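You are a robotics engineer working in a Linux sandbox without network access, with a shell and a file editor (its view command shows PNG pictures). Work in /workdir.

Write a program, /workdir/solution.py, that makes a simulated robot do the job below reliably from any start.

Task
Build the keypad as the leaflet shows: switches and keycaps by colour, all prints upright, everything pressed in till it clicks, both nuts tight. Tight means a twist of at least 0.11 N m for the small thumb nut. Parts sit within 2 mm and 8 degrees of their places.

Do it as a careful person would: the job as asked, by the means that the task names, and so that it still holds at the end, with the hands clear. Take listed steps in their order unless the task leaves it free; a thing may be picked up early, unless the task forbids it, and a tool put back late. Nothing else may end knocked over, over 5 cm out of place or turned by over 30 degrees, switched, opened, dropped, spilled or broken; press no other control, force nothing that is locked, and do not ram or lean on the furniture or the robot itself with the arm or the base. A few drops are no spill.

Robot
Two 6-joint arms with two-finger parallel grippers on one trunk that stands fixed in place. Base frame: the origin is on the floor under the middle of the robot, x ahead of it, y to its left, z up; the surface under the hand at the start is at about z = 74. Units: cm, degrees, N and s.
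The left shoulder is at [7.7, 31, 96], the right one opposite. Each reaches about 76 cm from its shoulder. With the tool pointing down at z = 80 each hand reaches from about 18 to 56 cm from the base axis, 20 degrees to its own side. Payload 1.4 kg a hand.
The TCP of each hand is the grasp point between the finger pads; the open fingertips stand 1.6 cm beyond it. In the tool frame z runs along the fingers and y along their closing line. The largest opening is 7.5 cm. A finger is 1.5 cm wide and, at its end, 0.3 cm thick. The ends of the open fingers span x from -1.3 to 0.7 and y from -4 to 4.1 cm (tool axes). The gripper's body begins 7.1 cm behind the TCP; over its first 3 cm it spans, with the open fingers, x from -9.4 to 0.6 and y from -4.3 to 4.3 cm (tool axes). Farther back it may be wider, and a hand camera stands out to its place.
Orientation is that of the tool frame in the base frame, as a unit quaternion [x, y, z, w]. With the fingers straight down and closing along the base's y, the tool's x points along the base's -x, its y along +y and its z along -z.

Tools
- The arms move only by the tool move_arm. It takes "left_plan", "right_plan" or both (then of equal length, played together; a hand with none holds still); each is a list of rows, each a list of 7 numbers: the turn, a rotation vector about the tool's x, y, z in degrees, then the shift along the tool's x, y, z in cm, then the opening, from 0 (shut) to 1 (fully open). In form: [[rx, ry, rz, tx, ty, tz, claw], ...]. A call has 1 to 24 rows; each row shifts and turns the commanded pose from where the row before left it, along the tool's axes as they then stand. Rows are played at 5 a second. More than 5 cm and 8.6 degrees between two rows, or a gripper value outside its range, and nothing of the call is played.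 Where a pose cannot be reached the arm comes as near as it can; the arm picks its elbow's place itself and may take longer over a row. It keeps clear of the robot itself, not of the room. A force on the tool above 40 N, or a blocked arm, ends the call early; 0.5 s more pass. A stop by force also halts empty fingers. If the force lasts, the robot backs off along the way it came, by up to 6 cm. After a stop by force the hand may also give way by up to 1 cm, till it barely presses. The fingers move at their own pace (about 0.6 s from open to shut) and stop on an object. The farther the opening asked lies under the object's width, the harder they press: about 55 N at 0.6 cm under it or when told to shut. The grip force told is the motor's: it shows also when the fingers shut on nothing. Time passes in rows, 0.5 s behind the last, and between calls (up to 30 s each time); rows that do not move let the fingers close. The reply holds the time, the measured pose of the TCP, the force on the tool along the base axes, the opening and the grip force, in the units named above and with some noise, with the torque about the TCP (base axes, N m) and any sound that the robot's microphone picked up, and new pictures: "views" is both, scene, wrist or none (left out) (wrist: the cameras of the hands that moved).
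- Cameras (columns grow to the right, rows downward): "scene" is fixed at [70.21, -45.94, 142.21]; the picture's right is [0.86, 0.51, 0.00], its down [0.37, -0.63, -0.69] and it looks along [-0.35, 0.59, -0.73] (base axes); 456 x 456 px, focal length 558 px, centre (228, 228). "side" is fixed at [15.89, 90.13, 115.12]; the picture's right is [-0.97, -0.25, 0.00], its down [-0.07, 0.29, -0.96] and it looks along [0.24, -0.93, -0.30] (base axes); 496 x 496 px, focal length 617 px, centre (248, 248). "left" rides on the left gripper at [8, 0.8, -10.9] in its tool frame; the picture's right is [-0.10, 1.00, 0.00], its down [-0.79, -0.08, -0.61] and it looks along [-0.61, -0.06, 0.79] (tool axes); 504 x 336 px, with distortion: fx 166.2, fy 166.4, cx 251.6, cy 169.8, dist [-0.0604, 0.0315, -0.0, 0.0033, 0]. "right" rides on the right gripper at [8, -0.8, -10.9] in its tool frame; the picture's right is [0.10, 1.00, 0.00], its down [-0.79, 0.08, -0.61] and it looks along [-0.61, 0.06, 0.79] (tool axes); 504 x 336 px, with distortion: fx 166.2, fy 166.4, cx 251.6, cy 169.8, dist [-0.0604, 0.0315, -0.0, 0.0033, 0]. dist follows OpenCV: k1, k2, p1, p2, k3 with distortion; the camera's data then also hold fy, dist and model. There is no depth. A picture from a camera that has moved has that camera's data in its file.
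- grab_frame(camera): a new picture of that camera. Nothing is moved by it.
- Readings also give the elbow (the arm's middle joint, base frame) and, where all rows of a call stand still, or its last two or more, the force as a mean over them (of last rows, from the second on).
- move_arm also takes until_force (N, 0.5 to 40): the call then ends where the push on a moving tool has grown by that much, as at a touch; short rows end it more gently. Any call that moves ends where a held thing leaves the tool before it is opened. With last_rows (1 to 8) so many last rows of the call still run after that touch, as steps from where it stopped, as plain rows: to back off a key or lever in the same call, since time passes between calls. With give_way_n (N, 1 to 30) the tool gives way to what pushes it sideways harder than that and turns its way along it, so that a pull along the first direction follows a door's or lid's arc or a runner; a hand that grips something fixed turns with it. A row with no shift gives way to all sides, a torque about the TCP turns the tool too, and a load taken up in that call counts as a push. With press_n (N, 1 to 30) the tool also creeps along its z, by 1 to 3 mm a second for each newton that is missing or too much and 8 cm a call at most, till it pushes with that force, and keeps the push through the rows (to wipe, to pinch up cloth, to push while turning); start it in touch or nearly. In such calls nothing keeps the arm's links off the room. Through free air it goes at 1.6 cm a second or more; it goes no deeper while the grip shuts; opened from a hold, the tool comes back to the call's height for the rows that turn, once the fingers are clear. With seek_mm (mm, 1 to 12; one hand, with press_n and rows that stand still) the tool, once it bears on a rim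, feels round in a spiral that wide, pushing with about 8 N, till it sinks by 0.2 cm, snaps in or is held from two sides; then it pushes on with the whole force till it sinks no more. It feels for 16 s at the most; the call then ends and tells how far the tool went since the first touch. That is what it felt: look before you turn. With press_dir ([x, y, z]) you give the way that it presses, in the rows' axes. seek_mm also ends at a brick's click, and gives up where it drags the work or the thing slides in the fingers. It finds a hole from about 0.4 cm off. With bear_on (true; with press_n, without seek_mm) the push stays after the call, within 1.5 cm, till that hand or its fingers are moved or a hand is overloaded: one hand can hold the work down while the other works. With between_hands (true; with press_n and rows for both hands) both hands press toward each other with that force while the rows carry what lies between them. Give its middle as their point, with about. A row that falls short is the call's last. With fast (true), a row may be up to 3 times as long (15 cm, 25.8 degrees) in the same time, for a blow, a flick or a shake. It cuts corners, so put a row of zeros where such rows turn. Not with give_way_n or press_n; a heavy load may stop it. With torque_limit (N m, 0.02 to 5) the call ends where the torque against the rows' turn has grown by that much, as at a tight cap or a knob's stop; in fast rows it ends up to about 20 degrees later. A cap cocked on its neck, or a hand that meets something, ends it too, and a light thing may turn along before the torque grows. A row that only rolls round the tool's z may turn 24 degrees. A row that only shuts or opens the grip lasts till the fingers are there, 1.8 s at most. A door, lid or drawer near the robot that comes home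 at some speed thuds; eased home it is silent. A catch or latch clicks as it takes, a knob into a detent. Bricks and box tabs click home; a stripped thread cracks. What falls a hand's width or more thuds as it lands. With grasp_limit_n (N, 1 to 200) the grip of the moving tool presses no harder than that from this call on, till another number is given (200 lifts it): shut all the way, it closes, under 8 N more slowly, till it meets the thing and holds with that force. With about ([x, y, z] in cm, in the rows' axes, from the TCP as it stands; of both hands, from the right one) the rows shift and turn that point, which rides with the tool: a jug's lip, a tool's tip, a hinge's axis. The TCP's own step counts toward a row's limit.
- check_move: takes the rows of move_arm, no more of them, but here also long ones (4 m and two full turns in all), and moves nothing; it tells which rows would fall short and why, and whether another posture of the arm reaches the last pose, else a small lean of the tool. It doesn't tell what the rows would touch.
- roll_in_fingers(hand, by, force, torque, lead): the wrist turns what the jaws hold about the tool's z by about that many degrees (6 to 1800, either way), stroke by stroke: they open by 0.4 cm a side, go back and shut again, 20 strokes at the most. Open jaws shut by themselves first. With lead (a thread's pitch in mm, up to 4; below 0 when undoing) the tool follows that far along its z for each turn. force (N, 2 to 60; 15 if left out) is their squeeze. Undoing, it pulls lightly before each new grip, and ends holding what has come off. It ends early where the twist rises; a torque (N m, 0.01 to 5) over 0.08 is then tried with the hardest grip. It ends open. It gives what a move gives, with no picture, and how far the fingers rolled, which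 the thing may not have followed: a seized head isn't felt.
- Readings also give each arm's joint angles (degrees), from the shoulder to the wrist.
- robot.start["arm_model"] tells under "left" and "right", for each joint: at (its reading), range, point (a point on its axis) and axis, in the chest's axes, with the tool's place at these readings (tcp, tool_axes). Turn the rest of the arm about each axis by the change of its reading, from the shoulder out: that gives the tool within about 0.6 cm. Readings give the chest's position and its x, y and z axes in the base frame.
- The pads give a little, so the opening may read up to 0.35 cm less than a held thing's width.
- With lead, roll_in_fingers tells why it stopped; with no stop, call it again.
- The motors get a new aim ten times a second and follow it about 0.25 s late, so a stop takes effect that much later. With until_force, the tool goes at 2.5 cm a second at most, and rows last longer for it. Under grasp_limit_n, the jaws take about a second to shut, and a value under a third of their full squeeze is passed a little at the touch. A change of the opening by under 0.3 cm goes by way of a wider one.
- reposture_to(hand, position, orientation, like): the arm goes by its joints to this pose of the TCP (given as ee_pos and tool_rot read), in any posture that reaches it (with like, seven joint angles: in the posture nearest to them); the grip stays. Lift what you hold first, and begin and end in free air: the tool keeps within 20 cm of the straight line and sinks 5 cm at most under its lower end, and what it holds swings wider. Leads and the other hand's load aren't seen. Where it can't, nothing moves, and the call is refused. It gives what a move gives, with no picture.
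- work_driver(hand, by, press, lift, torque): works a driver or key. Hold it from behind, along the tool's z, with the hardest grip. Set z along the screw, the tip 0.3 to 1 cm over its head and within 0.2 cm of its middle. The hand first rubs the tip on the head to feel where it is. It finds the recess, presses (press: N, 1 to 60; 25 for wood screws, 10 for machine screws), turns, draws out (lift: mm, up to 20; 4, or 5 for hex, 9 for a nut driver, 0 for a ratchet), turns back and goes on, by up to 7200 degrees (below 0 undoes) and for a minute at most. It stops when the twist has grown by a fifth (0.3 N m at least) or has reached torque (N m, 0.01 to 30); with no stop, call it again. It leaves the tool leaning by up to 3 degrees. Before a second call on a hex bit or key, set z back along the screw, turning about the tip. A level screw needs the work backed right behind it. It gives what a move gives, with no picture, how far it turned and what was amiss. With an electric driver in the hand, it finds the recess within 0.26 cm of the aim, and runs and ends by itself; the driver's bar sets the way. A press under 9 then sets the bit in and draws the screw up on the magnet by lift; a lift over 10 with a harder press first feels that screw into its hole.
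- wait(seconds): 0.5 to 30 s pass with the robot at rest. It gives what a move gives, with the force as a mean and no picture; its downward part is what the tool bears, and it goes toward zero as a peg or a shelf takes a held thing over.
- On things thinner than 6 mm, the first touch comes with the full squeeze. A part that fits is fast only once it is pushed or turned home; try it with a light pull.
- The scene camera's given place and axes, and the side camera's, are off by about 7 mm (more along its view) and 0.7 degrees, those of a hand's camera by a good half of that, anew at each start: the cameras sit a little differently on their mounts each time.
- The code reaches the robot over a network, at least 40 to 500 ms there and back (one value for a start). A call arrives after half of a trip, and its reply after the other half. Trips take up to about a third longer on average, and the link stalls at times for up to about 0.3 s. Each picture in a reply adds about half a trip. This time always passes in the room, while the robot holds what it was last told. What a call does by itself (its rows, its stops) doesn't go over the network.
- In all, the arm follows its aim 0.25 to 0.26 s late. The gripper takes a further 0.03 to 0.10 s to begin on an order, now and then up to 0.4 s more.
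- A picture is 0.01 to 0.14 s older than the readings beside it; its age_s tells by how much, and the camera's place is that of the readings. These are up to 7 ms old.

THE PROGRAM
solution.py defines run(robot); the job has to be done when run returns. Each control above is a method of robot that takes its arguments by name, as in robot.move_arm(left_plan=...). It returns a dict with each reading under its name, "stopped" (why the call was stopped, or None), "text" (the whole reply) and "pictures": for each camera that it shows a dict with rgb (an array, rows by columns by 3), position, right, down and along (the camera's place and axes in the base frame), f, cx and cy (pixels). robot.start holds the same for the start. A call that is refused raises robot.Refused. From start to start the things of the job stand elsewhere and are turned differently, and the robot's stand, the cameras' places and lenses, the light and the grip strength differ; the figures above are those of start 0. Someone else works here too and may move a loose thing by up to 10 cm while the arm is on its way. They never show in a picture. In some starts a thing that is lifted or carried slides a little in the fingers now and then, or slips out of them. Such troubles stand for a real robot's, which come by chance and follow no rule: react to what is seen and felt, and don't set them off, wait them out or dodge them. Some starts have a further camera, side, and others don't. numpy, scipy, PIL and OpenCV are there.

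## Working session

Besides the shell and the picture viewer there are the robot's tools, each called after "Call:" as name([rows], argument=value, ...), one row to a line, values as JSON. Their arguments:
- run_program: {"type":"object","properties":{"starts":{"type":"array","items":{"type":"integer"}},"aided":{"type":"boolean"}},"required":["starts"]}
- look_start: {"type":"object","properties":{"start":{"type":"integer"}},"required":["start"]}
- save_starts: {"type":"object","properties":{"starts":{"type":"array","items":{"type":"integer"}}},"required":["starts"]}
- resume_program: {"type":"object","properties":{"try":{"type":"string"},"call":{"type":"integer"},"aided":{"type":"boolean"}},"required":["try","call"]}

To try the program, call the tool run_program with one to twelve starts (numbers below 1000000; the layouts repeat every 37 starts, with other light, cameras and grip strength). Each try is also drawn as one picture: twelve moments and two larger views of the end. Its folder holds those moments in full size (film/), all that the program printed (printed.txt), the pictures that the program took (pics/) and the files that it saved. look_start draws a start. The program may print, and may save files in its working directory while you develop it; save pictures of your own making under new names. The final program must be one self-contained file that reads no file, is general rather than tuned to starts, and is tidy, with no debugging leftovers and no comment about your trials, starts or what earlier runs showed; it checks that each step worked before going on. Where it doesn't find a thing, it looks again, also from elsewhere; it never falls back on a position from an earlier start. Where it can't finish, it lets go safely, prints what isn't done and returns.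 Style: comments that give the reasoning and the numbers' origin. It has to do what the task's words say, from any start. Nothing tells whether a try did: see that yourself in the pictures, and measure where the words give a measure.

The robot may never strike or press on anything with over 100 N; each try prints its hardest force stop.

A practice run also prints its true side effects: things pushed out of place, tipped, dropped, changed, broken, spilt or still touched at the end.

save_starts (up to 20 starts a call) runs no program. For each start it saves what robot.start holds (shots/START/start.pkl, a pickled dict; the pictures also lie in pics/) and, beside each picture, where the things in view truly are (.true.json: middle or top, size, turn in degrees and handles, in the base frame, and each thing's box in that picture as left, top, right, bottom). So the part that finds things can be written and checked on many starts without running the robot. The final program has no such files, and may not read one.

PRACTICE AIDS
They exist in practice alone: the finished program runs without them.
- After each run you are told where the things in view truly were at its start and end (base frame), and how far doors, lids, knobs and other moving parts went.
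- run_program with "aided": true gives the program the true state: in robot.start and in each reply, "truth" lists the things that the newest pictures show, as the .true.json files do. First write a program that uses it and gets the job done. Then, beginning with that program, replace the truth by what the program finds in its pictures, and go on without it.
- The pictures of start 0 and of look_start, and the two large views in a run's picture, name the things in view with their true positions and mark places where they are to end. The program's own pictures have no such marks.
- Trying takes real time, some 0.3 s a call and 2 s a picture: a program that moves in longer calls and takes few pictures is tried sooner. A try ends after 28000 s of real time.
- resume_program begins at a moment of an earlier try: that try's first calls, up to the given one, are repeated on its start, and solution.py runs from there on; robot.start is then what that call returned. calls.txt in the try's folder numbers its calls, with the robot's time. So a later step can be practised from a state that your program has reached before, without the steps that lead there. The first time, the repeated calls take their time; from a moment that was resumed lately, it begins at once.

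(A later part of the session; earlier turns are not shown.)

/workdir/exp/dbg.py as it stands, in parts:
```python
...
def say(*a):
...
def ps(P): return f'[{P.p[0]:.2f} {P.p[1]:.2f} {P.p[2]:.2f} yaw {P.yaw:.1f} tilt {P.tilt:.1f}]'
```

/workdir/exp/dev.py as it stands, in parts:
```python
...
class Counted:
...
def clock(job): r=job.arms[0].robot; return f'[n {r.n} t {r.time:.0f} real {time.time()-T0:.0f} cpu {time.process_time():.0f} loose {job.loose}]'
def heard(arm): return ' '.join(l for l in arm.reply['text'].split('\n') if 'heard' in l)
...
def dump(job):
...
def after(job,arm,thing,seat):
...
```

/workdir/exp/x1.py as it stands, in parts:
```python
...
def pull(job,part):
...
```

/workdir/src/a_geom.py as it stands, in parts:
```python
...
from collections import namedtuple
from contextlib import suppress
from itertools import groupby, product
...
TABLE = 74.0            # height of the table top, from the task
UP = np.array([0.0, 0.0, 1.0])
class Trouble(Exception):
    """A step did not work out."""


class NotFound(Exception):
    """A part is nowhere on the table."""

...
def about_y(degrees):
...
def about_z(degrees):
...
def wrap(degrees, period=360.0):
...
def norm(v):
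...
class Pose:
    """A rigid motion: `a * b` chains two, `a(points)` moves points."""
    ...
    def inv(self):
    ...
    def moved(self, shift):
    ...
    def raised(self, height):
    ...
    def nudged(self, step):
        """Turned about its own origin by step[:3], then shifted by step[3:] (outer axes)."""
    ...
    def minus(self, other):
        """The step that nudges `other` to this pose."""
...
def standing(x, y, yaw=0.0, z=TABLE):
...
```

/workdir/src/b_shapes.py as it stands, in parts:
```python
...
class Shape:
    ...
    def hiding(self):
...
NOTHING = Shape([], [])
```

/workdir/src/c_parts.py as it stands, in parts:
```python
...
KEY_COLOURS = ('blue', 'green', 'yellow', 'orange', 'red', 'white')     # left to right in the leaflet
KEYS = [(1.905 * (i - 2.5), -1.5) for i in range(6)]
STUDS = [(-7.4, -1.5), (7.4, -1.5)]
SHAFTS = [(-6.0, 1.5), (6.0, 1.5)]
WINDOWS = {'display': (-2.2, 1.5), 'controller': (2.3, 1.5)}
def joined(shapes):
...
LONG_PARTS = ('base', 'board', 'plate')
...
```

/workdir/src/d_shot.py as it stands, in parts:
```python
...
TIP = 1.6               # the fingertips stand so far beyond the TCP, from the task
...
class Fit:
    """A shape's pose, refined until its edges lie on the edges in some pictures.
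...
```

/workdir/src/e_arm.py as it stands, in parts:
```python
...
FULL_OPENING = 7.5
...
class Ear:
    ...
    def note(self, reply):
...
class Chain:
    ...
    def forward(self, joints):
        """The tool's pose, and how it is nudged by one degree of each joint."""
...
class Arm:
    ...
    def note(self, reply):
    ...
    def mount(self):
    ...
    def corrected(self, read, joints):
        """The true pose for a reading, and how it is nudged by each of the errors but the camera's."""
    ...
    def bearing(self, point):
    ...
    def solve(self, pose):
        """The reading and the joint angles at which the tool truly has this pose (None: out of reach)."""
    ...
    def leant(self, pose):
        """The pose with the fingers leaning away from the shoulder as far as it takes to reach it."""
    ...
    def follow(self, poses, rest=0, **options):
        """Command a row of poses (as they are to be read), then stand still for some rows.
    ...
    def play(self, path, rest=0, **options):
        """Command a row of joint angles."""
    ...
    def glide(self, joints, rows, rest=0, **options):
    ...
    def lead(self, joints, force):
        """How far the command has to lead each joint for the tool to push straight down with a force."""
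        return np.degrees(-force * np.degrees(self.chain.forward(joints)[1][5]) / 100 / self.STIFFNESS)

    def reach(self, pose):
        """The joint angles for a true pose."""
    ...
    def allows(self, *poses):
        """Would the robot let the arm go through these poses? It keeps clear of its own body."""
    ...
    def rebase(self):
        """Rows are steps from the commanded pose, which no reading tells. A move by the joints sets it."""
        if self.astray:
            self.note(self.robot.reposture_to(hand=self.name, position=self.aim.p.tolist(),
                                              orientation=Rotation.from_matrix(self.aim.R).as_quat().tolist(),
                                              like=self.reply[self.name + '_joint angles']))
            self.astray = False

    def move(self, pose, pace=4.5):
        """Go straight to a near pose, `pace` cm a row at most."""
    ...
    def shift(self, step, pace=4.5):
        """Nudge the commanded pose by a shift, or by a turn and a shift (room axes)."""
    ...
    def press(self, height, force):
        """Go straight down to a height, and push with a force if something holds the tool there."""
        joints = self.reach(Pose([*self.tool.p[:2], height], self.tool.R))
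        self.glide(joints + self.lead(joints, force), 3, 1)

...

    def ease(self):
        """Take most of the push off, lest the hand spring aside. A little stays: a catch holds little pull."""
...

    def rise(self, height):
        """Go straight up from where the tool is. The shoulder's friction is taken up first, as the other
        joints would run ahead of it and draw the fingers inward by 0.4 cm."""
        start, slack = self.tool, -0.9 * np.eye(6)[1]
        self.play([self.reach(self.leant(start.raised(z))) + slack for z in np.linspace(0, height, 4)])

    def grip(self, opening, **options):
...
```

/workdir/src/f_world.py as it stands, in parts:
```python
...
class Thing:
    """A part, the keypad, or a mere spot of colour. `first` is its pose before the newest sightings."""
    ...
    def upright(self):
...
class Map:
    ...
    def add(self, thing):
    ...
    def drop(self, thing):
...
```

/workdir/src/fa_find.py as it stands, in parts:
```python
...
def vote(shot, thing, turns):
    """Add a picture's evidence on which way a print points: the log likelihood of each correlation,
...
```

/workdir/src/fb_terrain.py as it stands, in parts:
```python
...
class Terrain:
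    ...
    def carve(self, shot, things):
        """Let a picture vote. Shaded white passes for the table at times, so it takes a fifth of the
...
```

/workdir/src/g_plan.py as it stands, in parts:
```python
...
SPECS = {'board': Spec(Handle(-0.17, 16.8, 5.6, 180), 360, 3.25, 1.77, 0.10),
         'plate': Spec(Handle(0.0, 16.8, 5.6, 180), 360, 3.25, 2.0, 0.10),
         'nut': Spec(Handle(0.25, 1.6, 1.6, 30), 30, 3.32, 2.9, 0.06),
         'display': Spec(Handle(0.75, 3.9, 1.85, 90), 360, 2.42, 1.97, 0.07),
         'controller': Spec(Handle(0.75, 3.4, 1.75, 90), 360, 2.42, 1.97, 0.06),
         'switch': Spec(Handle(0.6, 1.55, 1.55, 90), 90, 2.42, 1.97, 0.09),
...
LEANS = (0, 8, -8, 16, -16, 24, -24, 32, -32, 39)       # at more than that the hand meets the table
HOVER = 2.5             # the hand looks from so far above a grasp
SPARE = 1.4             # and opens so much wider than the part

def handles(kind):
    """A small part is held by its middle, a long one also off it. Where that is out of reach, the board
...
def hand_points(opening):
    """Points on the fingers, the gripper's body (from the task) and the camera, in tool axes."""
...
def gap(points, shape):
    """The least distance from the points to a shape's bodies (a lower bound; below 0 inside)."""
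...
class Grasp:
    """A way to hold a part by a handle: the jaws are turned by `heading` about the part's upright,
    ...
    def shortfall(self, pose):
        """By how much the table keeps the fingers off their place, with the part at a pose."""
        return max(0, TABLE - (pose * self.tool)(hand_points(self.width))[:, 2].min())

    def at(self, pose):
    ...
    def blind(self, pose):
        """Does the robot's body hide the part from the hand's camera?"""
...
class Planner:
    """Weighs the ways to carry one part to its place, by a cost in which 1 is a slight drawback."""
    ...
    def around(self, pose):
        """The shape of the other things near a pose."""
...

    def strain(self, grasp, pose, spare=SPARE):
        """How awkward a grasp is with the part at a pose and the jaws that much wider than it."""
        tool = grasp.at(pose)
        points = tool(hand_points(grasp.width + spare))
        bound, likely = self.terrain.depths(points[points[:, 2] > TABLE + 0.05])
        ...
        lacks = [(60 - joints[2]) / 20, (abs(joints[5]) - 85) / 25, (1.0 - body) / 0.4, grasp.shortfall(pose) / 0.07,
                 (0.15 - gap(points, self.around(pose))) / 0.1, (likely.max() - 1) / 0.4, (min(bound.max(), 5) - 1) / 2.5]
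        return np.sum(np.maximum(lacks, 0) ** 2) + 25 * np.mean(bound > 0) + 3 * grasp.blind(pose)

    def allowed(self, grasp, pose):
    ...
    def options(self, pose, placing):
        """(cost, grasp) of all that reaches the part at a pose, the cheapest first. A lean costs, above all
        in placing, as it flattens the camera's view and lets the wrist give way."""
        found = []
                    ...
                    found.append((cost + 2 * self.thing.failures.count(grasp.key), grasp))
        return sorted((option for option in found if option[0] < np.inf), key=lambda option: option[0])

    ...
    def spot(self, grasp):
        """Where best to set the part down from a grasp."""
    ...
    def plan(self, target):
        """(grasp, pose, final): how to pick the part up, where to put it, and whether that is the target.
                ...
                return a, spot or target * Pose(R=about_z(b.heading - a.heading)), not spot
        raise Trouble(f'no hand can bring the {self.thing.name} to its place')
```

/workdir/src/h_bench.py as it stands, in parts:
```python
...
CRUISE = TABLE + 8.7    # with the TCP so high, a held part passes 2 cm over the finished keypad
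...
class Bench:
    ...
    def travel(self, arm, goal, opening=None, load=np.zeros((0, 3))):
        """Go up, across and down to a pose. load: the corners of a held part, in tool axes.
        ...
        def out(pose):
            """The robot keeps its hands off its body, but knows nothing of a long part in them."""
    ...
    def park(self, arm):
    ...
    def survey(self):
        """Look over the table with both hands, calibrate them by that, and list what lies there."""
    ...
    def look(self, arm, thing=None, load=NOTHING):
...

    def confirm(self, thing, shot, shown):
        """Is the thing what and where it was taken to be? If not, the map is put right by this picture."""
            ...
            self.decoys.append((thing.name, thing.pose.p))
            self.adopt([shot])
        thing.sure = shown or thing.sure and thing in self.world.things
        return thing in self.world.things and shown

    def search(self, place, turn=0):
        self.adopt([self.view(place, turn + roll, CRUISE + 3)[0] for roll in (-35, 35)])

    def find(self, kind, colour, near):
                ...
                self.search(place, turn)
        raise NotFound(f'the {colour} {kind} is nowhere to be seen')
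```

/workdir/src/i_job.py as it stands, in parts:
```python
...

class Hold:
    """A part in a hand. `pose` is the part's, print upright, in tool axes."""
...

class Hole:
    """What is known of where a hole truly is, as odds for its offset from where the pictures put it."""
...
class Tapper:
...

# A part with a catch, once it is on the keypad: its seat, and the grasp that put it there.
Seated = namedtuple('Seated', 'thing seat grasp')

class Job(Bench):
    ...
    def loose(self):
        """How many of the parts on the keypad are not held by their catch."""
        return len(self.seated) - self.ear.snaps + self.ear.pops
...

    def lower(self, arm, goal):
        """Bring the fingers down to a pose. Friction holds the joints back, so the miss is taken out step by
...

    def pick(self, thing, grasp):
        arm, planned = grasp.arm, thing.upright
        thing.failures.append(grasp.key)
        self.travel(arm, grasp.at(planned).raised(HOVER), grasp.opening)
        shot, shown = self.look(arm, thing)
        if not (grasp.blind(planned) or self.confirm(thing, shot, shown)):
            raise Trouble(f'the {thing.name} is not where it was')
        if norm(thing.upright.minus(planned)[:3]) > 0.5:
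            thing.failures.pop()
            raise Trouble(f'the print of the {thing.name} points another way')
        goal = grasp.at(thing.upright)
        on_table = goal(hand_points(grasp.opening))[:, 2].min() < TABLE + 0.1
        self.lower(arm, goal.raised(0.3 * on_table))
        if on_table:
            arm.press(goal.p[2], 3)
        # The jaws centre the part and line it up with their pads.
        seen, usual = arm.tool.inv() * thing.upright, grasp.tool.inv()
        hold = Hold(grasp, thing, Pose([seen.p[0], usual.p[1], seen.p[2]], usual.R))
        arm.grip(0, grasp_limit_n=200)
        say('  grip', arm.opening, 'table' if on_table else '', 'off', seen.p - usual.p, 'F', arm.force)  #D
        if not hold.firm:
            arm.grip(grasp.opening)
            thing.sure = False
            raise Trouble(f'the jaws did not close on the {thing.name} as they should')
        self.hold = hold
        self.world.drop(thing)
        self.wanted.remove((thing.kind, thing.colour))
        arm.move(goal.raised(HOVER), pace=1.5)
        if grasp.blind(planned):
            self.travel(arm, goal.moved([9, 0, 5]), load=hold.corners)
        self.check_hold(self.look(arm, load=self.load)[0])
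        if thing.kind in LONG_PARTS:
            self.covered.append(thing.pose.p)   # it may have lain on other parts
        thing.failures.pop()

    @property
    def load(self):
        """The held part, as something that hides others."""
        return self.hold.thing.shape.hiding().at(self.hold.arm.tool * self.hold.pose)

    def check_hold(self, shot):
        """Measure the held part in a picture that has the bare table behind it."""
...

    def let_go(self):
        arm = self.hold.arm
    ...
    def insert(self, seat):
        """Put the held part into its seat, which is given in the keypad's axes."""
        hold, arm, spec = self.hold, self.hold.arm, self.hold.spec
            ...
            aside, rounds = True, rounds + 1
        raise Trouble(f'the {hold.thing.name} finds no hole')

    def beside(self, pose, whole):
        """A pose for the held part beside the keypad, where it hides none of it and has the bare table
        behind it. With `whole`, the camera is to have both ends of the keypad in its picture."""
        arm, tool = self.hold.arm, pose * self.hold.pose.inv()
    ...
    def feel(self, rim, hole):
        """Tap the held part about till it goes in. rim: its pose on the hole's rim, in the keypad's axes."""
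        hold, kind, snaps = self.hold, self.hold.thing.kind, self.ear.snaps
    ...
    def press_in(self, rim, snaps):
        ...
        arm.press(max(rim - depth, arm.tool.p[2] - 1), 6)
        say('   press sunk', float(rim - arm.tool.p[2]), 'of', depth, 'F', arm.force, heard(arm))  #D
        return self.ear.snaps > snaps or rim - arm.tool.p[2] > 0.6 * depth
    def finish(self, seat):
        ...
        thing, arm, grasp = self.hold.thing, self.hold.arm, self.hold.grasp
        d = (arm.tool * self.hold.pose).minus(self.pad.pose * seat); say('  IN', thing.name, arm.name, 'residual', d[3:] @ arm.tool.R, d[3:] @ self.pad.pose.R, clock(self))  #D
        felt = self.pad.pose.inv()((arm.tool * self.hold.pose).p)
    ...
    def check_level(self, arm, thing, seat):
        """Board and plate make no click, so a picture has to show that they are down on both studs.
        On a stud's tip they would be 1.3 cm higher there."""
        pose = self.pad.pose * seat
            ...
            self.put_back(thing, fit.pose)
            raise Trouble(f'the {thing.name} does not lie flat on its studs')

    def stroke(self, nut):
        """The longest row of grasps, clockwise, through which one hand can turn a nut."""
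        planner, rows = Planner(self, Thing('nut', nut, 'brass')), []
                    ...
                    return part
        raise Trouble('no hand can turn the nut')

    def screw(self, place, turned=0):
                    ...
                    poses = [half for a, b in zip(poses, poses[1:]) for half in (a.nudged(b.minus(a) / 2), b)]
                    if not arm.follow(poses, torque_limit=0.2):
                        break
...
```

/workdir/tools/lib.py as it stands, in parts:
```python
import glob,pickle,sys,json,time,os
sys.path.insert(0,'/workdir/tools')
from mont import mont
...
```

```bash
cd /workdir; mkdir -p old; cp -r src old/src_026; cat > /tmp/e1.py <<'E'
import sys; sys.path.insert(0,'/workdir/tools')
from ed import *
sub('src/a_geom.py','''    """A step did not work out."""


class NotFound(Exception):
    """A part is nowhere on the table."""''','''    """A step did not work out, but may be tried again."""


class Failure(Exception):
    """The job cannot be finished."""''')
f='src/e_arm.py'
sub(f,'''        """How far the command has to lead each joint for the tool to push straight down with a force."""
        return np.degrees(-force * np.degrees(self.chain.forward(joints)[1][5]) / 100 / self.STIFFNESS)''',
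'''        """How far the command has to lead each joint for the tool to push with a force (a vector)."""
        return np.degrees(force @ np.degrees(self.chain.forward(joints)[1][3:]) / 100 / self.STIFFNESS)''')
sub(f,'''        if self.astray:
            self.note(self.robot.reposture_to(hand=self.name, position=self.aim.p.tolist(),
                                              orientation=Rotation.from_matrix(self.aim.R).as_quat().tolist(),
                                              like=self.reply[self.name + '_joint angles']))
            self.astray = False''','''        if self.astray:
            with suppress(self.robot.Refused):
                self.note(self.robot.reposture_to(hand=self.name, position=self.aim.p.tolist(),
                                                  orientation=Rotation.from_matrix(self.aim.R).as_quat().tolist(),
                                                  like=self.reply[self.name + '_joint angles']))
                self.astray = False''')
sub(f,"self.glide(joints + self.lead(joints, force), 3, 1)","self.glide(joints + self.lead(joints, -force * UP), 3, 1)")
cut(f,"    def ease(self):","    def rise(",'''    def push(self, force):
        """Push with a force (a vector) where the tool is."""
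        self.glide(self.joints + self.lead(self.joints, force), 3)

''')
f='src/g_plan.py'
sub(f,"SPARE = 1.4             # and opens so much wider than the part","SPARE, RELEASE = 1.4, 0.9       # it opens so much wider than a part to take it, and to let it go")
sub(f,"(hand_points(self.width))[:, 2].min())","(hand_points(self.width + 0.5))[:, 2].min())")
sub(f,'''    def strain(self, grasp, pose, spare=SPARE):
        """How awkward a grasp is with the part at a pose and the jaws that much wider than it."""
        tool = grasp.at(pose)
        points = tool(hand_points(grasp.width + spare))''','''    def strain(self, grasp, pose, spares=(SPARE,), room=0.15):
        """How awkward a grasp is with the part at a pose. spares: by how much the jaws get wider than
        the part. room: how far the hand is to stay from other things."""
        tool = grasp.at(pose)
        points = tool(np.vstack([hand_points(grasp.width + spare) for spare in spares]))''')
sub(f,"(0.15 - gap(points, self.around(pose))) / 0.1","(room - gap(points, self.around(pose))) / 0.1")
cut(f,"        in placing, as it flattens","        return sorted((option",'''        in placing, as it flattens the camera's view and lets the wrist give way. The keys stand too close
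        for a finger between them, so there the jaws close across the row."""
        found, margins = [], ((0, RELEASE), 0.15 if self.long else 0.3) if placing else ()
        for arm, handle, lean in product(self.bench.arms, handles(self.thing.kind), LEANS):
            for heading in range(0, 360, 180 if placing and self.thing.kind in ('switch', 'cap') else handle.step):
                grasp = Grasp(arm, handle, heading, lean)
                if norm((pose(grasp.tool.p) - arm.shoulder)[:2]) < 56 + lean / 3 and not (placing and grasp.rough):
                    cost = self.strain(grasp, pose, *margins) + abs(handle.x) / 5 + abs(handle.side) / 8 \\
                        + (1 if placing else 0.3) * ((lean / 20) ** 2 + abs(lean) / 40)
                    found.append((cost + 2 * self.thing.failures.count(grasp.key), grasp))
''')
sub(f,"        raise Trouble(f'no hand can bring","        self.thing.sure = False\n        raise Trouble(f'no hand can bring")
f='src/h_bench.py'
sub(f,"raise NotFound(","raise Failure(")
sub(f,"            self.adopt([shot])\n","            self.review([shot])\n")
sub(f,"        self.adopt([self.view(place, turn + roll","        self.review([self.view(place, turn + roll")
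sub(f,"    def confirm(self, thing",'''    def review(self, shots):
        """Go through pictures that the map has taken in already, for the things that are missing."""
        known = len(self.world.things)
        self.adopt(shots)
        for shot in shots:
            for thing in self.world.things[known:]:
                vote(shot, thing, thing.turns())
            self.terrain.carve(shot, self.world.things)

    def confirm(self, thing''')
sub('src/a_geom.py','from contextlib import suppress','from contextlib import contextmanager, suppress')
E
python /tmp/e1.py
python - <<'E'
s=open('/workdir/src/i_job.py').read()
hold=s[s.index('class Hold:'):s.index('class Hole:')]
open('/workdir/src/i_carry.py','w').write('''

# ---------------------------------------------------------------- taking and carrying parts

'''+hold+'''class Porter(Bench):
    """Picks parts up, carries them and sets them down."""

    def __init__(self, robot):
        super().__init__(robot)
        self.hold = self.trouble = None

    @contextmanager
    def trying(self):
        """Whatever goes wrong within is cleared up, so that it can be tried again."""
        try:
            yield
        except Trouble as trouble:
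            say('  TROUBLE', trouble, clock(self))  #D
            self.trouble = trouble
            self.free_hand()
            self.find('base', None, self.pad.pose.p)

    def free_hand(self):
        """Get the hand into free air, and put back on the table what it still holds."""
        arm, hold = self.busy, self.hold
        if arm and arm.tool.p[2] < CRUISE - 3:
            if not hold and not arm.claw and arm.opening > 0.3:
                arm.grip(arm.opening + RELEASE)
            arm.shift([0, 0, HOVER], pace=1)
        for _ in range(3):
            if self.hold and arm.opening > 0.3:
                with suppress(Trouble):
                    self.set_down(Planner(self, hold.thing).spot(hold.grasp) or hold.thing.upright)
        if self.hold:
            self.hold = None
            self.lose(hold.thing, arm.tool.p, hold.thing.pose.p)

    def lose(self, thing, *places):
        """List a part as missing, with the places where to look first."""
        self.wanted.append((thing.kind, thing.colour))
        self.clues[:0] = places

    def put_back(self, thing, pose):
        """List a part among those that lie about again."""
        thing.pose, thing.votes, thing.failures = pose, np.roll(thing.votes, -np.argmax(thing.votes)), []
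        self.wanted.append((thing.kind, thing.colour))
        self.world.add(thing)

'''+s[s.index('    def lower(self'):s.index('    def pick(self')]+'''    def pick(self, thing, grasp):
        arm, planned = grasp.arm, thing.upright
        thing.failures.append(grasp.key)
        self.travel(arm, grasp.at(planned).raised(HOVER), grasp.opening)
        shot, shown = self.look(arm, thing)
        if not (grasp.blind(planned) or self.confirm(thing, shot, shown)):
            raise Trouble(f'the {thing.name} is not where it was')
        if norm(thing.upright.minus(planned)[:3]) > 0.5:
            thing.failures.pop()
            raise Trouble(f'the print of the {thing.name} points another way')
        goal = grasp.at(thing.upright)
        on_table = goal(hand_points(grasp.opening))[:, 2].min() < TABLE + 0.1
        self.lower(arm, goal.raised(0.3 * on_table))
        if on_table:        # the lower finger of tipped jaws leaves the table as they close, so they close in two steps
            arm.press(goal.p[2], 3)
            arm.grip(grasp.width + 0.5)
            arm.press(goal.p[2], 3)
        self.close_on(thing, grasp, thing.upright)
        arm.move(goal.raised(HOVER), pace=1.5)
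        if grasp.blind(planned):
            self.travel(arm, goal.moved([9, 0, 5]), load=self.hold.corners)
        self.check_hold(self.look(arm, load=self.load)[0])
        if thing.kind in LONG_PARTS:
            self.covered.append(thing.pose.p)   # it may have lain on other parts
        thing.failures.pop()

    def close_on(self, thing, grasp, pose):
        """Shut the jaws on a part at a pose. They centre it and line it up with their pads."""
        seen, usual = grasp.arm.tool.inv() * pose, grasp.tool.inv()
        hold = Hold(grasp, thing, Pose([seen.p[0], usual.p[1], seen.p[2]], usual.R))
        hold.arm.grip(0, grasp_limit_n=200)
        say('  grip', hold.arm.opening, 'off', seen.p - usual.p, 'F', hold.arm.force)  #D
        if not hold.firm:
            hold.arm.grip(grasp.opening)
            thing.sure = False
            raise Trouble(f'the jaws did not close on the {thing.name} as they should')
        self.hold = hold
        self.world.drop(thing)
        self.wanted.remove((thing.kind, thing.colour))

    @property
    def load(self):
        """The held part, as something that hides others."""
        return self.hold.thing.shape.hiding().at(self.hold.arm.tool * self.hold.pose) if self.hold else NOTHING

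'''+s[s.index('    def check_hold(self'):s.index('    def let_go(self')]+'''    def let_go(self, aside=0):
        """Most of the push is taken off first, lest the hand spring away. A little stays, as a catch
        holds little pull. aside: a sideways force that is to last till the jaws open."""
        arm = self.hold.arm
        arm.push(aside - 1.5 * UP)
        note(arm, 'eased')  #D
        arm.grip(self.hold.grasp.width + RELEASE)
        note(arm, 'opened')  #D
        self.hold = None
        arm.rise(HOVER)
        note(arm, 'risen')  #D

    def set_down(self, pose):
        hold, arm = self.hold, self.hold.arm
        goal = pose * hold.pose.inv()
        if not arm.solve(goal.raised(HOVER))[0]:
            goal = hold.grasp.at(pose)      # the table will turn a part that hangs askew back
        self.travel(arm, goal.raised(HOVER), load=hold.corners)
        arm.move(goal.raised(0.5), pace=1.5)
        arm.press(goal.p[2], 2.5)
        left = arm.tool * hold.pose
        say('  set down', ps(left), clock(self))  #D
        self.let_go()
        self.put_back(hold.thing, standing(*left.p[:2], left.yaw, pose.p[2]))

    def look_at_pad(self, arm):
        shot, shown = self.look(arm, self.pad, self.load)
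        say('  pad', ps(self.pad.pose), shot.long.get('base'), 'slip', np.degrees(shot.slip[:3]), shot.slip[3:], clock(self))  #D
        if not shown:
            self.pad.sure = False
            raise Trouble('the keypad is not where it was')
        return shot

    def hover(self, grasp, seat):
        """Bring open jaws over a seat on the keypad, and look. Returns where that seat is."""
        self.travel(grasp.arm, grasp.at(self.pad.pose * seat).raised(HOVER), grasp.opening)
        self.look_at_pad(grasp.arm)
        return self.pad.pose * seat
''')
hole=s[s.index('class Hole:'):s.index('# A part with a catch')]
open('/workdir/src/j_feel.py','w').write('''

# ---------------------------------------------------------------- finding a hole by touch

SINK = 0.1              # cm by which the soft arm reads too low under the push of a tap
SHOULDER = np.eye(6)[1]         # one degree down of the shoulder's joint


'''+hole.replace("np.eye(6)[1]","SHOULDER").rstrip()+'\n')
E
cat > src/k_job.py <<'E'


# ---------------------------------------------------------------- the job

# The leaflet's steps: what goes where.
STEPS = [('board', 'green', (0, 0)), ('plate', 'white', (0, 0)), *[('nut', 'brass', place) for place in STUDS],
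         ('display', 'navy', WINDOWS['display']), ('controller', 'purple', WINDOWS['controller']),
         *[(kind, colour, place) for kind in ('switch', 'cap') for colour, place in zip(KEY_COLOURS, KEYS)],
         *[('knob', 'black', place) for place in SHAFTS]]

# A part with a catch, once it is on the keypad: its seat, and the grasp that put it there.
Seated = namedtuple('Seated', 'thing seat grasp')


class Stud:
    """A stud, and how far its nut has been turned down."""

    def __init__(self, place):
        self.seat = Pose([*place, 2.65])        # of the nut halfway down; the fingers keep this height throughout
        self.turned, self.tight = 0, False      # degrees
        # In motion the joints' friction no longer bears the arm, and it sags; this offset makes up for it.
        self.offset, self.hurry = 0.45 * UP, True


class Job(Porter):

    def __init__(self, robot):
        super().__init__(robot)
        self.todo, self.seated, self.studs = list(STEPS), [], {}
        self.given_up = 0                       # loose catches that would not take again
        self.old_pops = self.reworks = 0        # pops up to the last tightening; how often the nuts were undone

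    @property
    def loose(self):
        """How many of the parts on the keypad are not held by their catch."""
        return len(self.seated) - self.ear.snaps + self.ear.pops

    def build(self):
        self.survey()
        self.find('base', None, self.pad.pose.p)
        while self.todo:
            kind, colour, place = self.todo[0]
            if kind in ('cap', 'knob'):
                self.secure()       # the caps leave little room for turning a nut
            self.install(kind, colour, Pose([*place, SPECS[kind].seat]))
            self.mend(place)
            self.todo.pop(0)
        self.given_up = 0
        self.mend()
        self.secure()
        if self.loose > 0:
            raise Failure(f'{self.loose} of the catches would not hold')

    def install(self, kind, colour, seat):
        """Bring one part to its seat on the keypad and make it fast, trying anew after whatever goes wrong."""
        for _ in range(12):
            with self.trying():
                self.mend(seat.p[:2])
                thing = self.find(kind, colour, self.pad.pose(seat.p))
                say('PART', thing.name, ps(thing.pose), 'votes', thing.votes, clock(self))  #D
                grasp, pose, final = Planner(self, thing).plan(self.pad.pose * seat)
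                part = Seated(thing, self.pad.pose.inv() * pose, grasp)
                self.pick(thing, grasp)
                if not final:
                    self.set_down(pose)
                    continue
                before = copy.copy(self.ear)
                self.insert(part.seat)
                d = (grasp.arm.tool * self.hold.pose).minus(self.pad.pose * part.seat); say('  IN', thing.name, grasp.arm.name, 'residual', d[3:] @ grasp.arm.tool.R, d[3:] @ self.pad.pose.R, clock(self))  #D
                if kind in LONG_PARTS:
                    self.lay(part)
                elif kind == 'nut':
                    self.screw(part)
                else:
                    self.latch(part, before)
                after(self, grasp.arm, thing, part.seat)  #D
                return
        raise Failure(f'the {colour} {kind} would not go in ({self.trouble})')

    # -------- into the seat

    def insert(self, seat):
        """Put the held part into its seat, which is given in the keypad's axes."""
        hold, arm, spec = self.hold, self.hold.arm, self.hold.spec
        long, hole = hold.thing.kind in LONG_PARTS, Hole(spec.play)
        rim = seat.raised(spec.rim - spec.seat)
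        aside, rounds = long, 0
        while rounds < 3:
            if aside:
                self.carry(self.beside(rim, long))
                self.check_hold(self.look_at_pad(arm))
            self.carry(self.pad.pose * rim.raised(1.2))
            if not long:
                shot = self.look_at_pad(arm)
                if not aside and norm(hold.fit(shot).pose.p - hold.pose.p) > 0.15:
                    aside = True
                    continue
            if self.feel(rim, hole):
                return
            arm.rise(2)
            aside, rounds = True, rounds + 1
        raise Trouble(f'the {hold.thing.name} finds no hole')

    def beside(self, pose, whole):
        """A pose for the held part beside the keypad, where it hides none of it and has the bare table
        behind it. With `whole`, the camera is to have both ends of the keypad in its picture."""
        arm, tool = self.hold.arm, pose * self.hold.pose.inv()
        across = 7.5 * np.sign(self.pad.pose.inv()(arm.shoulder)[1]) - pose.p[1]
        tools = [arm.leant(self.pad.pose * tool.moved([along * np.sign(tool.R[0, 0]), across, 2.5])) for along in (0, 2, 4, 6)]
        ends = self.pad.pose(np.array([(-8.9, 0, 2), (8.9, 0, 2)]))
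        best = tools[0]
        for further in tools[1:] if whole else ():
            seen = (best * arm.mount).inv()(ends)
            if min(seen[:, 1] / seen[:, 2]) > -0.9 or not (arm.solve(further)[0] and self.allows(arm, further)):
                break
            best = further
        return best * self.hold.pose

    def feel(self, rim, hole):
        """Tap the held part about till it goes in. rim: its pose on the hole's rim, in the keypad's axes."""
        hold, kind, before = self.hold, self.hold.thing.kind, copy.copy(self.ear)
        long, cap = kind in LONG_PARTS, kind == 'cap'
        step = 0.115 if cap else 0.15       # the least drop that counts; a cap sinks by 0.19 cm only
        # The fit of a held part is off along the line of sight by this much, as measured against the holes.
        tapper = Tapper(hold, self.pad.pose * rim * hold.pose.inv() * Pose([0.1 if long else 0.04, 0, 0]))
        # A first tap is meant to miss, and tells the rim's height. If it lands low it may have hit all the
        # same, and a second one follows. A cap goes to the side where it has no neighbour yet.
        misses = list(np.array([(0.35, -0.3, 0), (0.35, 0.3, 0)] if cap else [(0, -0.35, 0), (0.35, 0, 0)]) @ self.pad.pose.R.T)
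        level, landings, jams = -0.45, [], 0
        for _ in range(14):
            landed = tapper.tap(misses[0] if misses else hole.best)
            say('   ref' if misses else '   tap', 'aim', (tapper.target.p - tapper.goal.p)[:2], 'at', landed, 'F', float(hold.arm.force[2]), heard(hold.arm))  #D
            TAPS.append((hold.thing.name, hold.arm.name, tapper.goal.p, tapper.goal.R, hold.arm.tool.minus(tapper.goal), self.pad.pose.R, bool(misses) and not landings, hold.pose.p, hold.arm.mount.p))  #D
            sunk = 0
            if landed[2] < level - step and norm(landed[:2]) < Hole.REACH and self.ear.snaps == before.snaps:
                # A cap is not pressed while it is held: the jaws would lever the switch out from under it.
                sunk = 1 if cap else self.press_in(tapper.goal.p[2] + level)
            # What jams halfway twice is in its hole, and will go on once the jaws let go of it.
            jams += sunk > 0.35 and kind in ('switch', *WINDOWS)
            if cap and self.ear.pops > before.pops and self.ear.snaps == before.snaps:
                raise Trouble('a catch has let go under the taps')
            if self.ear.snaps > before.snaps or sunk > 0.6 or jams > 1:
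                TAPS.append('in')  #D
                return True
            if not misses:
                hole.missed(landed)
                continue
            landings.append(landed)
            misses = misses[1:] if landed[2] < -SINK - step else []
            if not misses:
                low, level = min(landings, key=lambda p: p[2]), max(p[2] for p in landings)
                if low[2] < level - step and norm(low[:2]) < Hole.REACH:
                    hole.found(low)
                elif long:
                    level = min(level, 0.3)
                else:
                    height = np.clip(level + SINK, -0.4, 0.4)
                    tapper.follow_ray(height)
                    level -= height
        return False

    def press_in(self, rim):
        """Press lightly, and tell what part of the way from the rim's height to the seat the tool gets down."""
        arm, depth = self.hold.arm, self.hold.spec.rim - self.hold.spec.seat
        arm.press(max(rim - depth, arm.tool.p[2] - 1), 6)
        say('   press sunk', float(rim - arm.tool.p[2]), 'of', depth, 'F', arm.force, heard(arm))  #D
        return (rim - arm.tool.p[2]) / depth

    # -------- board and plate

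    def lay(self, part):
        """Let go of the board or the plate on the studs. These have play in their holes, but the catches
        hold only if the two lie true to each other. So both are drawn the same way against the studs,
        and then their long edges are squeezed flush."""
        thing, arm, along = part.thing, part.grasp.arm, self.pad.pose.R[:, 0]
        along = along * (START % 2)  #D
        arm.push(3 * along - 1.5 * UP)      # the base stays put under 7 N
        say('  drag', arm.force @ self.pad.pose.R)  #D
        self.let_go(1.5 * along)
        with suppress(Trouble):
            if thing.kind == 'plate':
                self.lower(arm, part.grasp.at(self.pad.pose * part.seat).raised(-0.45))
                arm.grip(0, grasp_limit_n=15)
                say('  squeeze', arm.opening, arm.force @ self.pad.pose.R, self.pad.pose.inv()(arm.tool.p))  #D
                arm.grip(part.grasp.width + RELEASE)
        if thing.kind == 'plate':
            arm.rise(HOVER)
        self.check_level(part)
        self.pad.colour = thing.colour
        self.pad.shape = thing.shape.at(part.seat) + (self.pad.shape if thing.kind == 'board' else self.pad.shape.hiding())

    def check_level(self, part):
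        """Board and plate make no click, so a picture has to show that they are down on both studs.
        On a stud's tip they would be 1.3 cm higher there."""
        thing, pose = part.thing, self.pad.pose * part.seat
        shot = self.look(part.grasp.arm, load=thing.shape.hiding().at(pose))[0]
        fits = [Fit([shot], thing.shape, pose * Pose([0, 0, 0.65 * abs(ends)], about_y(5 * ends)), [0.05, 0.1, 0.05, 0.4, 0.4, 0.5], 6)
                for ends in (0, -1, 1)]
        fit = max(fits, key=lambda fit: fit.count * (1.2 if fit is fits[0] else 1))
        studs = np.c_[STUDS, [0, 0]]
        off = fit.pose(studs) - pose(studs)
        say('  level', [f.count for f in fits], float(fit.share), off.ravel())  #D
        if fit.share < 0.3 or np.linalg.norm(off, axis=1).max() > 0.7:
            self.put_back(thing, fit.pose)
            raise Trouble(f'the {thing.name} does not lie flat on its studs')

    # -------- catches

    def latch(self, part, before):
        """Let go of a part with a catch, and see that it clicks. Out of the jaws it finds its own middle.
        If it does not click under a finger either, it sits wrong, and is taken out again. So is a cap
        whose switch may have come loose, as that could not be pressed home under a fast cap."""
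        felt = self.pad.pose.inv()((part.grasp.arm.tool * self.hold.pose).p) - part.seat.p
        self.let_go()
        for offset in (felt, None, None):
            if self.ear.snaps == before.snaps and (part.thing.kind != 'cap' or self.ear.pops == before.pops):
                with self.trying():
                    self.poke(part, (8, 14), offset)
        if self.ear.snaps == before.snaps:
            say('  TAKE OUT', part.thing.name)  #D
            part.thing.votes[:] = 0
            try:
                pose = self.hover(part.grasp, part.seat)
            finally:
                self.put_back(part.thing, self.pad.pose * part.seat)
            self.lower(part.grasp.arm, part.grasp.at(pose).raised(0.15))
            self.close_on(part.thing, part.grasp, pose.raised(0.15))
            part.grasp.arm.rise(1.5)
            raise Trouble(f'the {part.thing.name} does not click')
        self.seated.append(part)
        self.pad.shape += part.thing.shape.hiding().at(part.seat)

    def poke(self, part, forces, felt=None):
        """Press on a part with the shut fingertips, with one force after another till it clicks.
        felt: where the hand has just felt the part, from its seat; else it looks anew."""
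        if felt is None:
            planner, pose = Planner(self, part.thing), self.pad.pose * part.seat
            grasp = next((grasp for _, grasp in planner.options(pose, True) if planner.allowed(grasp, pose)), part.grasp)
            pose = self.hover(grasp, part.seat)
        else:
            grasp, pose = part.grasp, self.pad.pose * part.seat.moved(felt * [1, 1, 0])
        arm, snaps, R = grasp.arm, self.ear.snaps, grasp.at(pose).R
        top = pose([0, 0, part.thing.shape.corners()[:, 2].max()])
        goal = Pose(top - R @ [0.15 - np.clip(1.5 * R[2, 0], -0.35, 0.35), 0, TIP], R)      # by the tip's lower end
        # The shoulder alone makes the touch, with 3 N. In free air the wrist's lead would swing the finger off.
        swing = arm.chain.forward(arm.reach(goal))[1] @ SHOULDER
        arm.grip(0)
        self.lower(arm, goal.nudged(0.5 * swing / swing[5]))
        arm.glide(arm.command + (0.9 - 0.5 / swing[5]) * SHOULDER, 2, 1)
        say('   touch', part.thing.name, arm.name, grasp.lean, goal.minus(arm.tool)[3:] @ self.pad.pose.R, 'F', arm.force, heard(arm))  #D
        for force in forces:
            if self.ear.snaps == snaps:
                arm.press(goal.p[2], force)
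                say('   poke', force, part.thing.name, goal.minus(arm.tool)[3:] @ self.pad.pose.R, 'F', arm.force, heard(arm), clock(self))  #D
        arm.push(-1.5 * UP)
        note(arm, 'eased')  #D
        arm.rise(HOVER)
        note(arm, 'risen')  #D

    def mend(self, place=(0, 0)):
        """After a pop, press on the parts till all catches hold again: first those near the place of
        the work, last the older caps, which seldom come off. Catches that pop again and again are
        strained by the plate, so then the nuts are undone a little, and the plate can follow them."""
        self.given_up = min(self.given_up, max(self.loose, 0))
        capped = [part.thing.colour for part in self.seated if part.thing.kind == 'cap']
        suspects = sorted((part for part in self.seated if part.thing.kind != 'switch' or part.thing.colour not in capped),
                          key=lambda part: norm(part.seat.p[:2] - place) + 10 * (part.thing.kind == 'cap' and part is not self.seated[-1]))
        for forces, part in product([(8,), (8, 14), (8, 14)], suspects):
            if self.loose <= self.given_up:
                return
            if self.ear.pops > self.old_pops + 1 and self.reworks < 3 and all(stud.tight for stud in self.studs.values()):
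                self.reworks += 1
                for stud in self.studs.values():
                    with self.trying():
                        self.slacken(stud)
                return self.mend(place)
            with self.trying():
                self.poke(part, forces)
        if self.loose > self.given_up: say('WRITE OFF', clock(self))  #D
        self.given_up = max(self.given_up, self.loose)

    # -------- nuts

    def screw(self, part):
        """Let go of a nut on its stud's tip, and screw it down."""
        self.let_go()
        place = tuple(part.seat.p[:2].round(1))
        self.studs[place] = Stud(place)
        if not self.tighten(self.studs[place]):
            del self.studs[place]
            self.lose(part.thing, self.pad.pose(part.seat.p))
            raise Trouble('the nut has fallen off its stud')
        self.pad.shape += part.thing.shape.hiding().at(self.studs[place].seat.raised(-0.25))

    def secure(self):
        """Tighten what was undone."""
        while not all(stud.tight for stud in self.studs.values()):
            if not all(self.tighten(stud) for stud in self.studs.values()):
                raise Failure('a nut is gone from its stud')
            self.mend()

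    def tighten(self, stud):
        """Turn a nut till it is tight. Tells whether there is one: the jaws have two tries to find it."""
        empty = 0
        for _ in range(20):
            if stud.tight or empty > 1:
                self.old_pops = self.ear.pops
                return stud.tight
            with self.trying():
                empty = 0 if self.run_down(stud) else empty + 1
        raise Failure('a nut does not get tight')

    def stroke(self, stud):
        """The longest row of grasps, clockwise, through which one hand can turn a nut."""
        nut = self.pad.pose * stud.seat
        planner, rows = Planner(self, Thing('nut', nut, 'brass')), []
        planner.neighbours[nut] = joined(part.thing.shape.hiding().at(self.pad.pose * part.seat) for part in self.seated)
        for arm, lean in product(self.arms, (0, 8, 16, 24, 32)):
            ahead = round(arm.bearing(nut.p) - nut.yaw)
            grasps = [Grasp(arm, planner.spec.handle, ahead + heading, lean) for heading in range(120, -121, -8)]
            for fine, row in groupby(grasps, lambda grasp: planner.strain(grasp, nut, room=0.5) < 3.5):
                rows += [list(row)] if fine else []
        for row in sorted(rows, key=lambda row: -len(row) / (1 + row[0].lean / 25)):
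            for part in (row, row[len(row) // 3:], row[:-len(row) // 3]):
                if len(part) > 4:
                    tools = [grasp.at(nut) for grasp in (part[0], part[len(part) // 2], part[-1])]
                    if self.allows(part[0].arm, tools[0].raised(HOVER), *tools):
                        return part
        raise Trouble('no hand can turn the nut')

    def run_down(self, stud):
        """Turn a nut stroke by stroke, till it stops or the hand has to look again. Tells whether the jaws found it."""
        grasps = self.stroke(stud)
        arm, opening = grasps[0].arm, grasps[0].opening
        say('SCREW', arm.name, grasps[0].lean, len(grasps) * 8, clock(self))  #D
        nut = self.hover(grasps[0], stud.seat)
        path = [arm.reach(grasp.at(nut)) for grasp in grasps]
        self.lower(arm, grasps[0].at(nut))
        while True:
            if stud.turned > 5000:
                raise Trouble('the nut turns without end')
            # The thread has 6 turns. For the first 5 a light grip, which slips at 0.12 N m, allows speed.
            gently = stud.turned > 1800
            arm.grip(0, grasp_limit_n=200 if gently else 20)
            found = abs(arm.opening - 1.5) < 0.3
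            push = (3 if stud.turned < 500 else 1.5) * -UP      # more at first, for the thread to take
            poses = [arm.chain.forward(joints + arm.lead(joints, push))[0].moved(stud.offset) for joints in path]
            if gently:
                poses = [half for a, b in zip(poses, poses[1:]) for half in (a.nudged(b.minus(a) / 2), b)]
            if not found or not arm.follow(poses, **{'torque_limit': 0.2} if gently else {'fast': True}):
                stud.tight = found and 'torque' in str(arm.reply['stopped']) and self.twist(arm, nut, opening)
                break
            stud.turned += 8 * (len(grasps) - 1)
            miss = grasps[-1].at(nut).minus(arm.tool); say('   turned', stud.turned, 'w', arm.opening, miss[3:], float(np.degrees(miss[2])), 'T', arm.reply[arm.name + '_torque'], heard(arm), clock(self))  #D
            if not self.wind_back(stud, arm, path, opening):
                break
        say('  stopped', stud.turned, found, stud.tight, arm.opening, clock(self))  #D
        arm.grip(opening)
        arm.rise(HOVER)
        return found

    def wind_back(self, stud, arm, path, opening):
        """Take the open jaws back to the start of a stroke. Tells whether they have got there."""
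        free = [arm.chain.forward(joints)[0] for joints in path]
        start = arm.corrected(free[0], path[0])[0].nudged(arm.slip)
        arm.claw = opening / FULL_OPENING
        arm.follow([free[-1].moved(stud.offset)] * 2)
        arm.follow([pose.moved(stud.offset) for pose in free[::-2 if stud.hurry else -1] + free[:1]], fast=True)
        for _ in range(3):
            miss = start.p - arm.tool.p
            say('   back', miss, 'offset', stud.offset)  #D
            stud.offset = np.clip(stud.offset + 0.6 * miss, -0.9, 0.9)
            if norm(miss[:2]) < 0.45 and abs(miss[2]) < 0.25:
                return True
            arm.follow([free[0].moved(stud.offset)])
        # A finger that lags can hook on the shaft next to the nut.
        stud.offset, stud.hurry = stud.offset * [0.3, 0.3, 1], False
        return False

    def twist(self, arm, nut, opening):
        """Take a new grip and twist slowly: a tight nut stops the wrist again at once. The task asks for
        0.11 N m; the stop is at 0.2, which the thread bears well."""
        start, axis = arm.aim, Pose(arm.aim(arm.tool.inv()(nut.p)))
        back = 16 if wrap(np.degrees(np.arctan2(-start.R[0, 1], start.R[1, 1])) - arm.bearing(start.p)) < 0 else 0
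        turns = [axis * Pose(R=about_z(angle)) * axis.inv() * start for angle in range(back, back - 21, -2)]
        arm.grip(opening)
        arm.follow(turns[:1])
        arm.grip(0, grasp_limit_n=200)
        arm.follow(turns, torque_limit=0.2)
        say('  twist', arm.reply['stopped'], 'T', arm.reply[arm.name + '_torque'], 'at', float(np.degrees(arm.read.minus(start)[2])), heard(arm))  #D
        return 'torque' in str(arm.reply['stopped'])

    def slacken(self, stud):
        """Turn a nut back by up to a quarter turn, which frees the plate under it."""
        grasps = self.stroke(stud)
        arm, grasps = grasps[0].arm, grasps[max(0, len(grasps) // 2 - 6):][:12][::-1]
        say('SLACKEN', arm.name, len(grasps) * 8, clock(self))  #D
        nut = self.hover(grasps[0], stud.seat)
        path = [arm.reach(grasp.at(nut)) for grasp in grasps]
        self.lower(arm, grasps[0].at(nut))
        arm.grip(0, grasp_limit_n=200)
        stud.tight, stud.turned = False, 2000
        arm.play([joints + arm.lead(joints, -5 * UP) for joints in path])
        arm.push(-1.5 * UP)
        arm.grip(grasps[0].opening)
        arm.rise(HOVER)


def run(robot):
    robot = Counted(robot)  #D
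    job = Job(robot)
    try:
        job.build()
        print('The keypad is built.')
    except (Trouble, Failure) as failure:
        job.free_hand()
        print(f'Not finished: {failure}.', *[f'Still to put in: the {colour} {kind}.' for kind, colour, _ in job.todo],
              *['A nut is not tight.' for stud in job.studs.values() if not stud.tight], sep='\n')
    except TimeUp:  #D
        say('TIME UP'); print('TIME UP'); dump(job); return  #D
    except Exception as error:  #D
        import traceback; say('CRASH', traceback.format_exc()); print('CRASH', repr(error)[:100])  #D
    wrap_up(job)  #D
    if job.busy:
        with suppress(Trouble):
            job.park(job.busy)
E
git -C /workdir status 2>/dev/null | head -1; mv src/i_job.py old/i_job_026.py; ls src; cat tools/replay.py tools/lib.py | head -70
```

```text
a_geom.py
b_shapes.py
c_parts.py
d_shot.py
e_arm.py
f_world.py
fa_find.py
fb_terrain.py
g_plan.py
h_bench.py
i_carry.py
j_feel.py
k_job.py
from lib import *
import types
def load(run):
    D=pickle.load(open(f'/workdir/runs/{run}/dev.pkl','rb')); s=int(run.split('start')[1])
    st=pickle.load(open(f'/workdir/shots/{s%37}/start.pkl','rb')); st.update(D['model'])
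    return D,{n:Arm(FakeRobot(st),n,Ear()) for n in('left','right')}
def restore(S,arms):
    a=arms[S['arm']]; a.errors=S['errors'].copy(); a.table_colour=S['table']; a.read=Pose(*S['read']); a.joints=S['joints']; a.opening=S['opening']; a.slip=S['slip']; a.aim=a.read
    pic=dict(rgb=cv2.imdecode(S['png'],1),f=S['focal'][0],fy=S['focal'][1],cx=S['centre'][0],cy=S['centre'][1],dist=S['lens'])
    sh=Shot(pic,a); sh.slip=S['slip']; sh.locate(); return a,sh
def things_of(S):
    out=[]
    for k,c,p,R,v,_ in S['things']:
        t=Thing(k,Pose(p,R),c); t.votes=v; out.append(t)
    return out
def bench_of(D,arms,S=None):
    S=S or D['shots'][-1]
    for s in D['shots']:
        if s['n']<=S['n']: arms[s['arm']].errors=s['errors'].copy()
    te=Terrain(); te.bound=D['bound']; te.edge=15
    inward=te.STEP*ndimage.distance_transform_edt(te.bound>TABLE+1.5); te.likely=np.minimum(te.bound,TABLE+2+1.6*inward)
    T=things_of(S); pad=[t for t in T if t.kind=='base'][0]
    return types.SimpleNamespace(arms=list(arms.values()),terrain=te,pad=pad,world=types.SimpleNamespace(things=T),allows=lambda *a:True)
import glob,pickle,sys,json,time,os
sys.path.insert(0,'/workdir/tools')
from mont import mont
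for f in sorted(glob.glob('/workdir/src/*.py')): exec(compile(open(f).read(),f,'exec'))
np.set_printoptions(precision=2, suppress=True, linewidth=170)
exec(open('/workdir/exp/dbg.py').read())
class FakeRobot:
    def __init__(s,start): s.start=start
```

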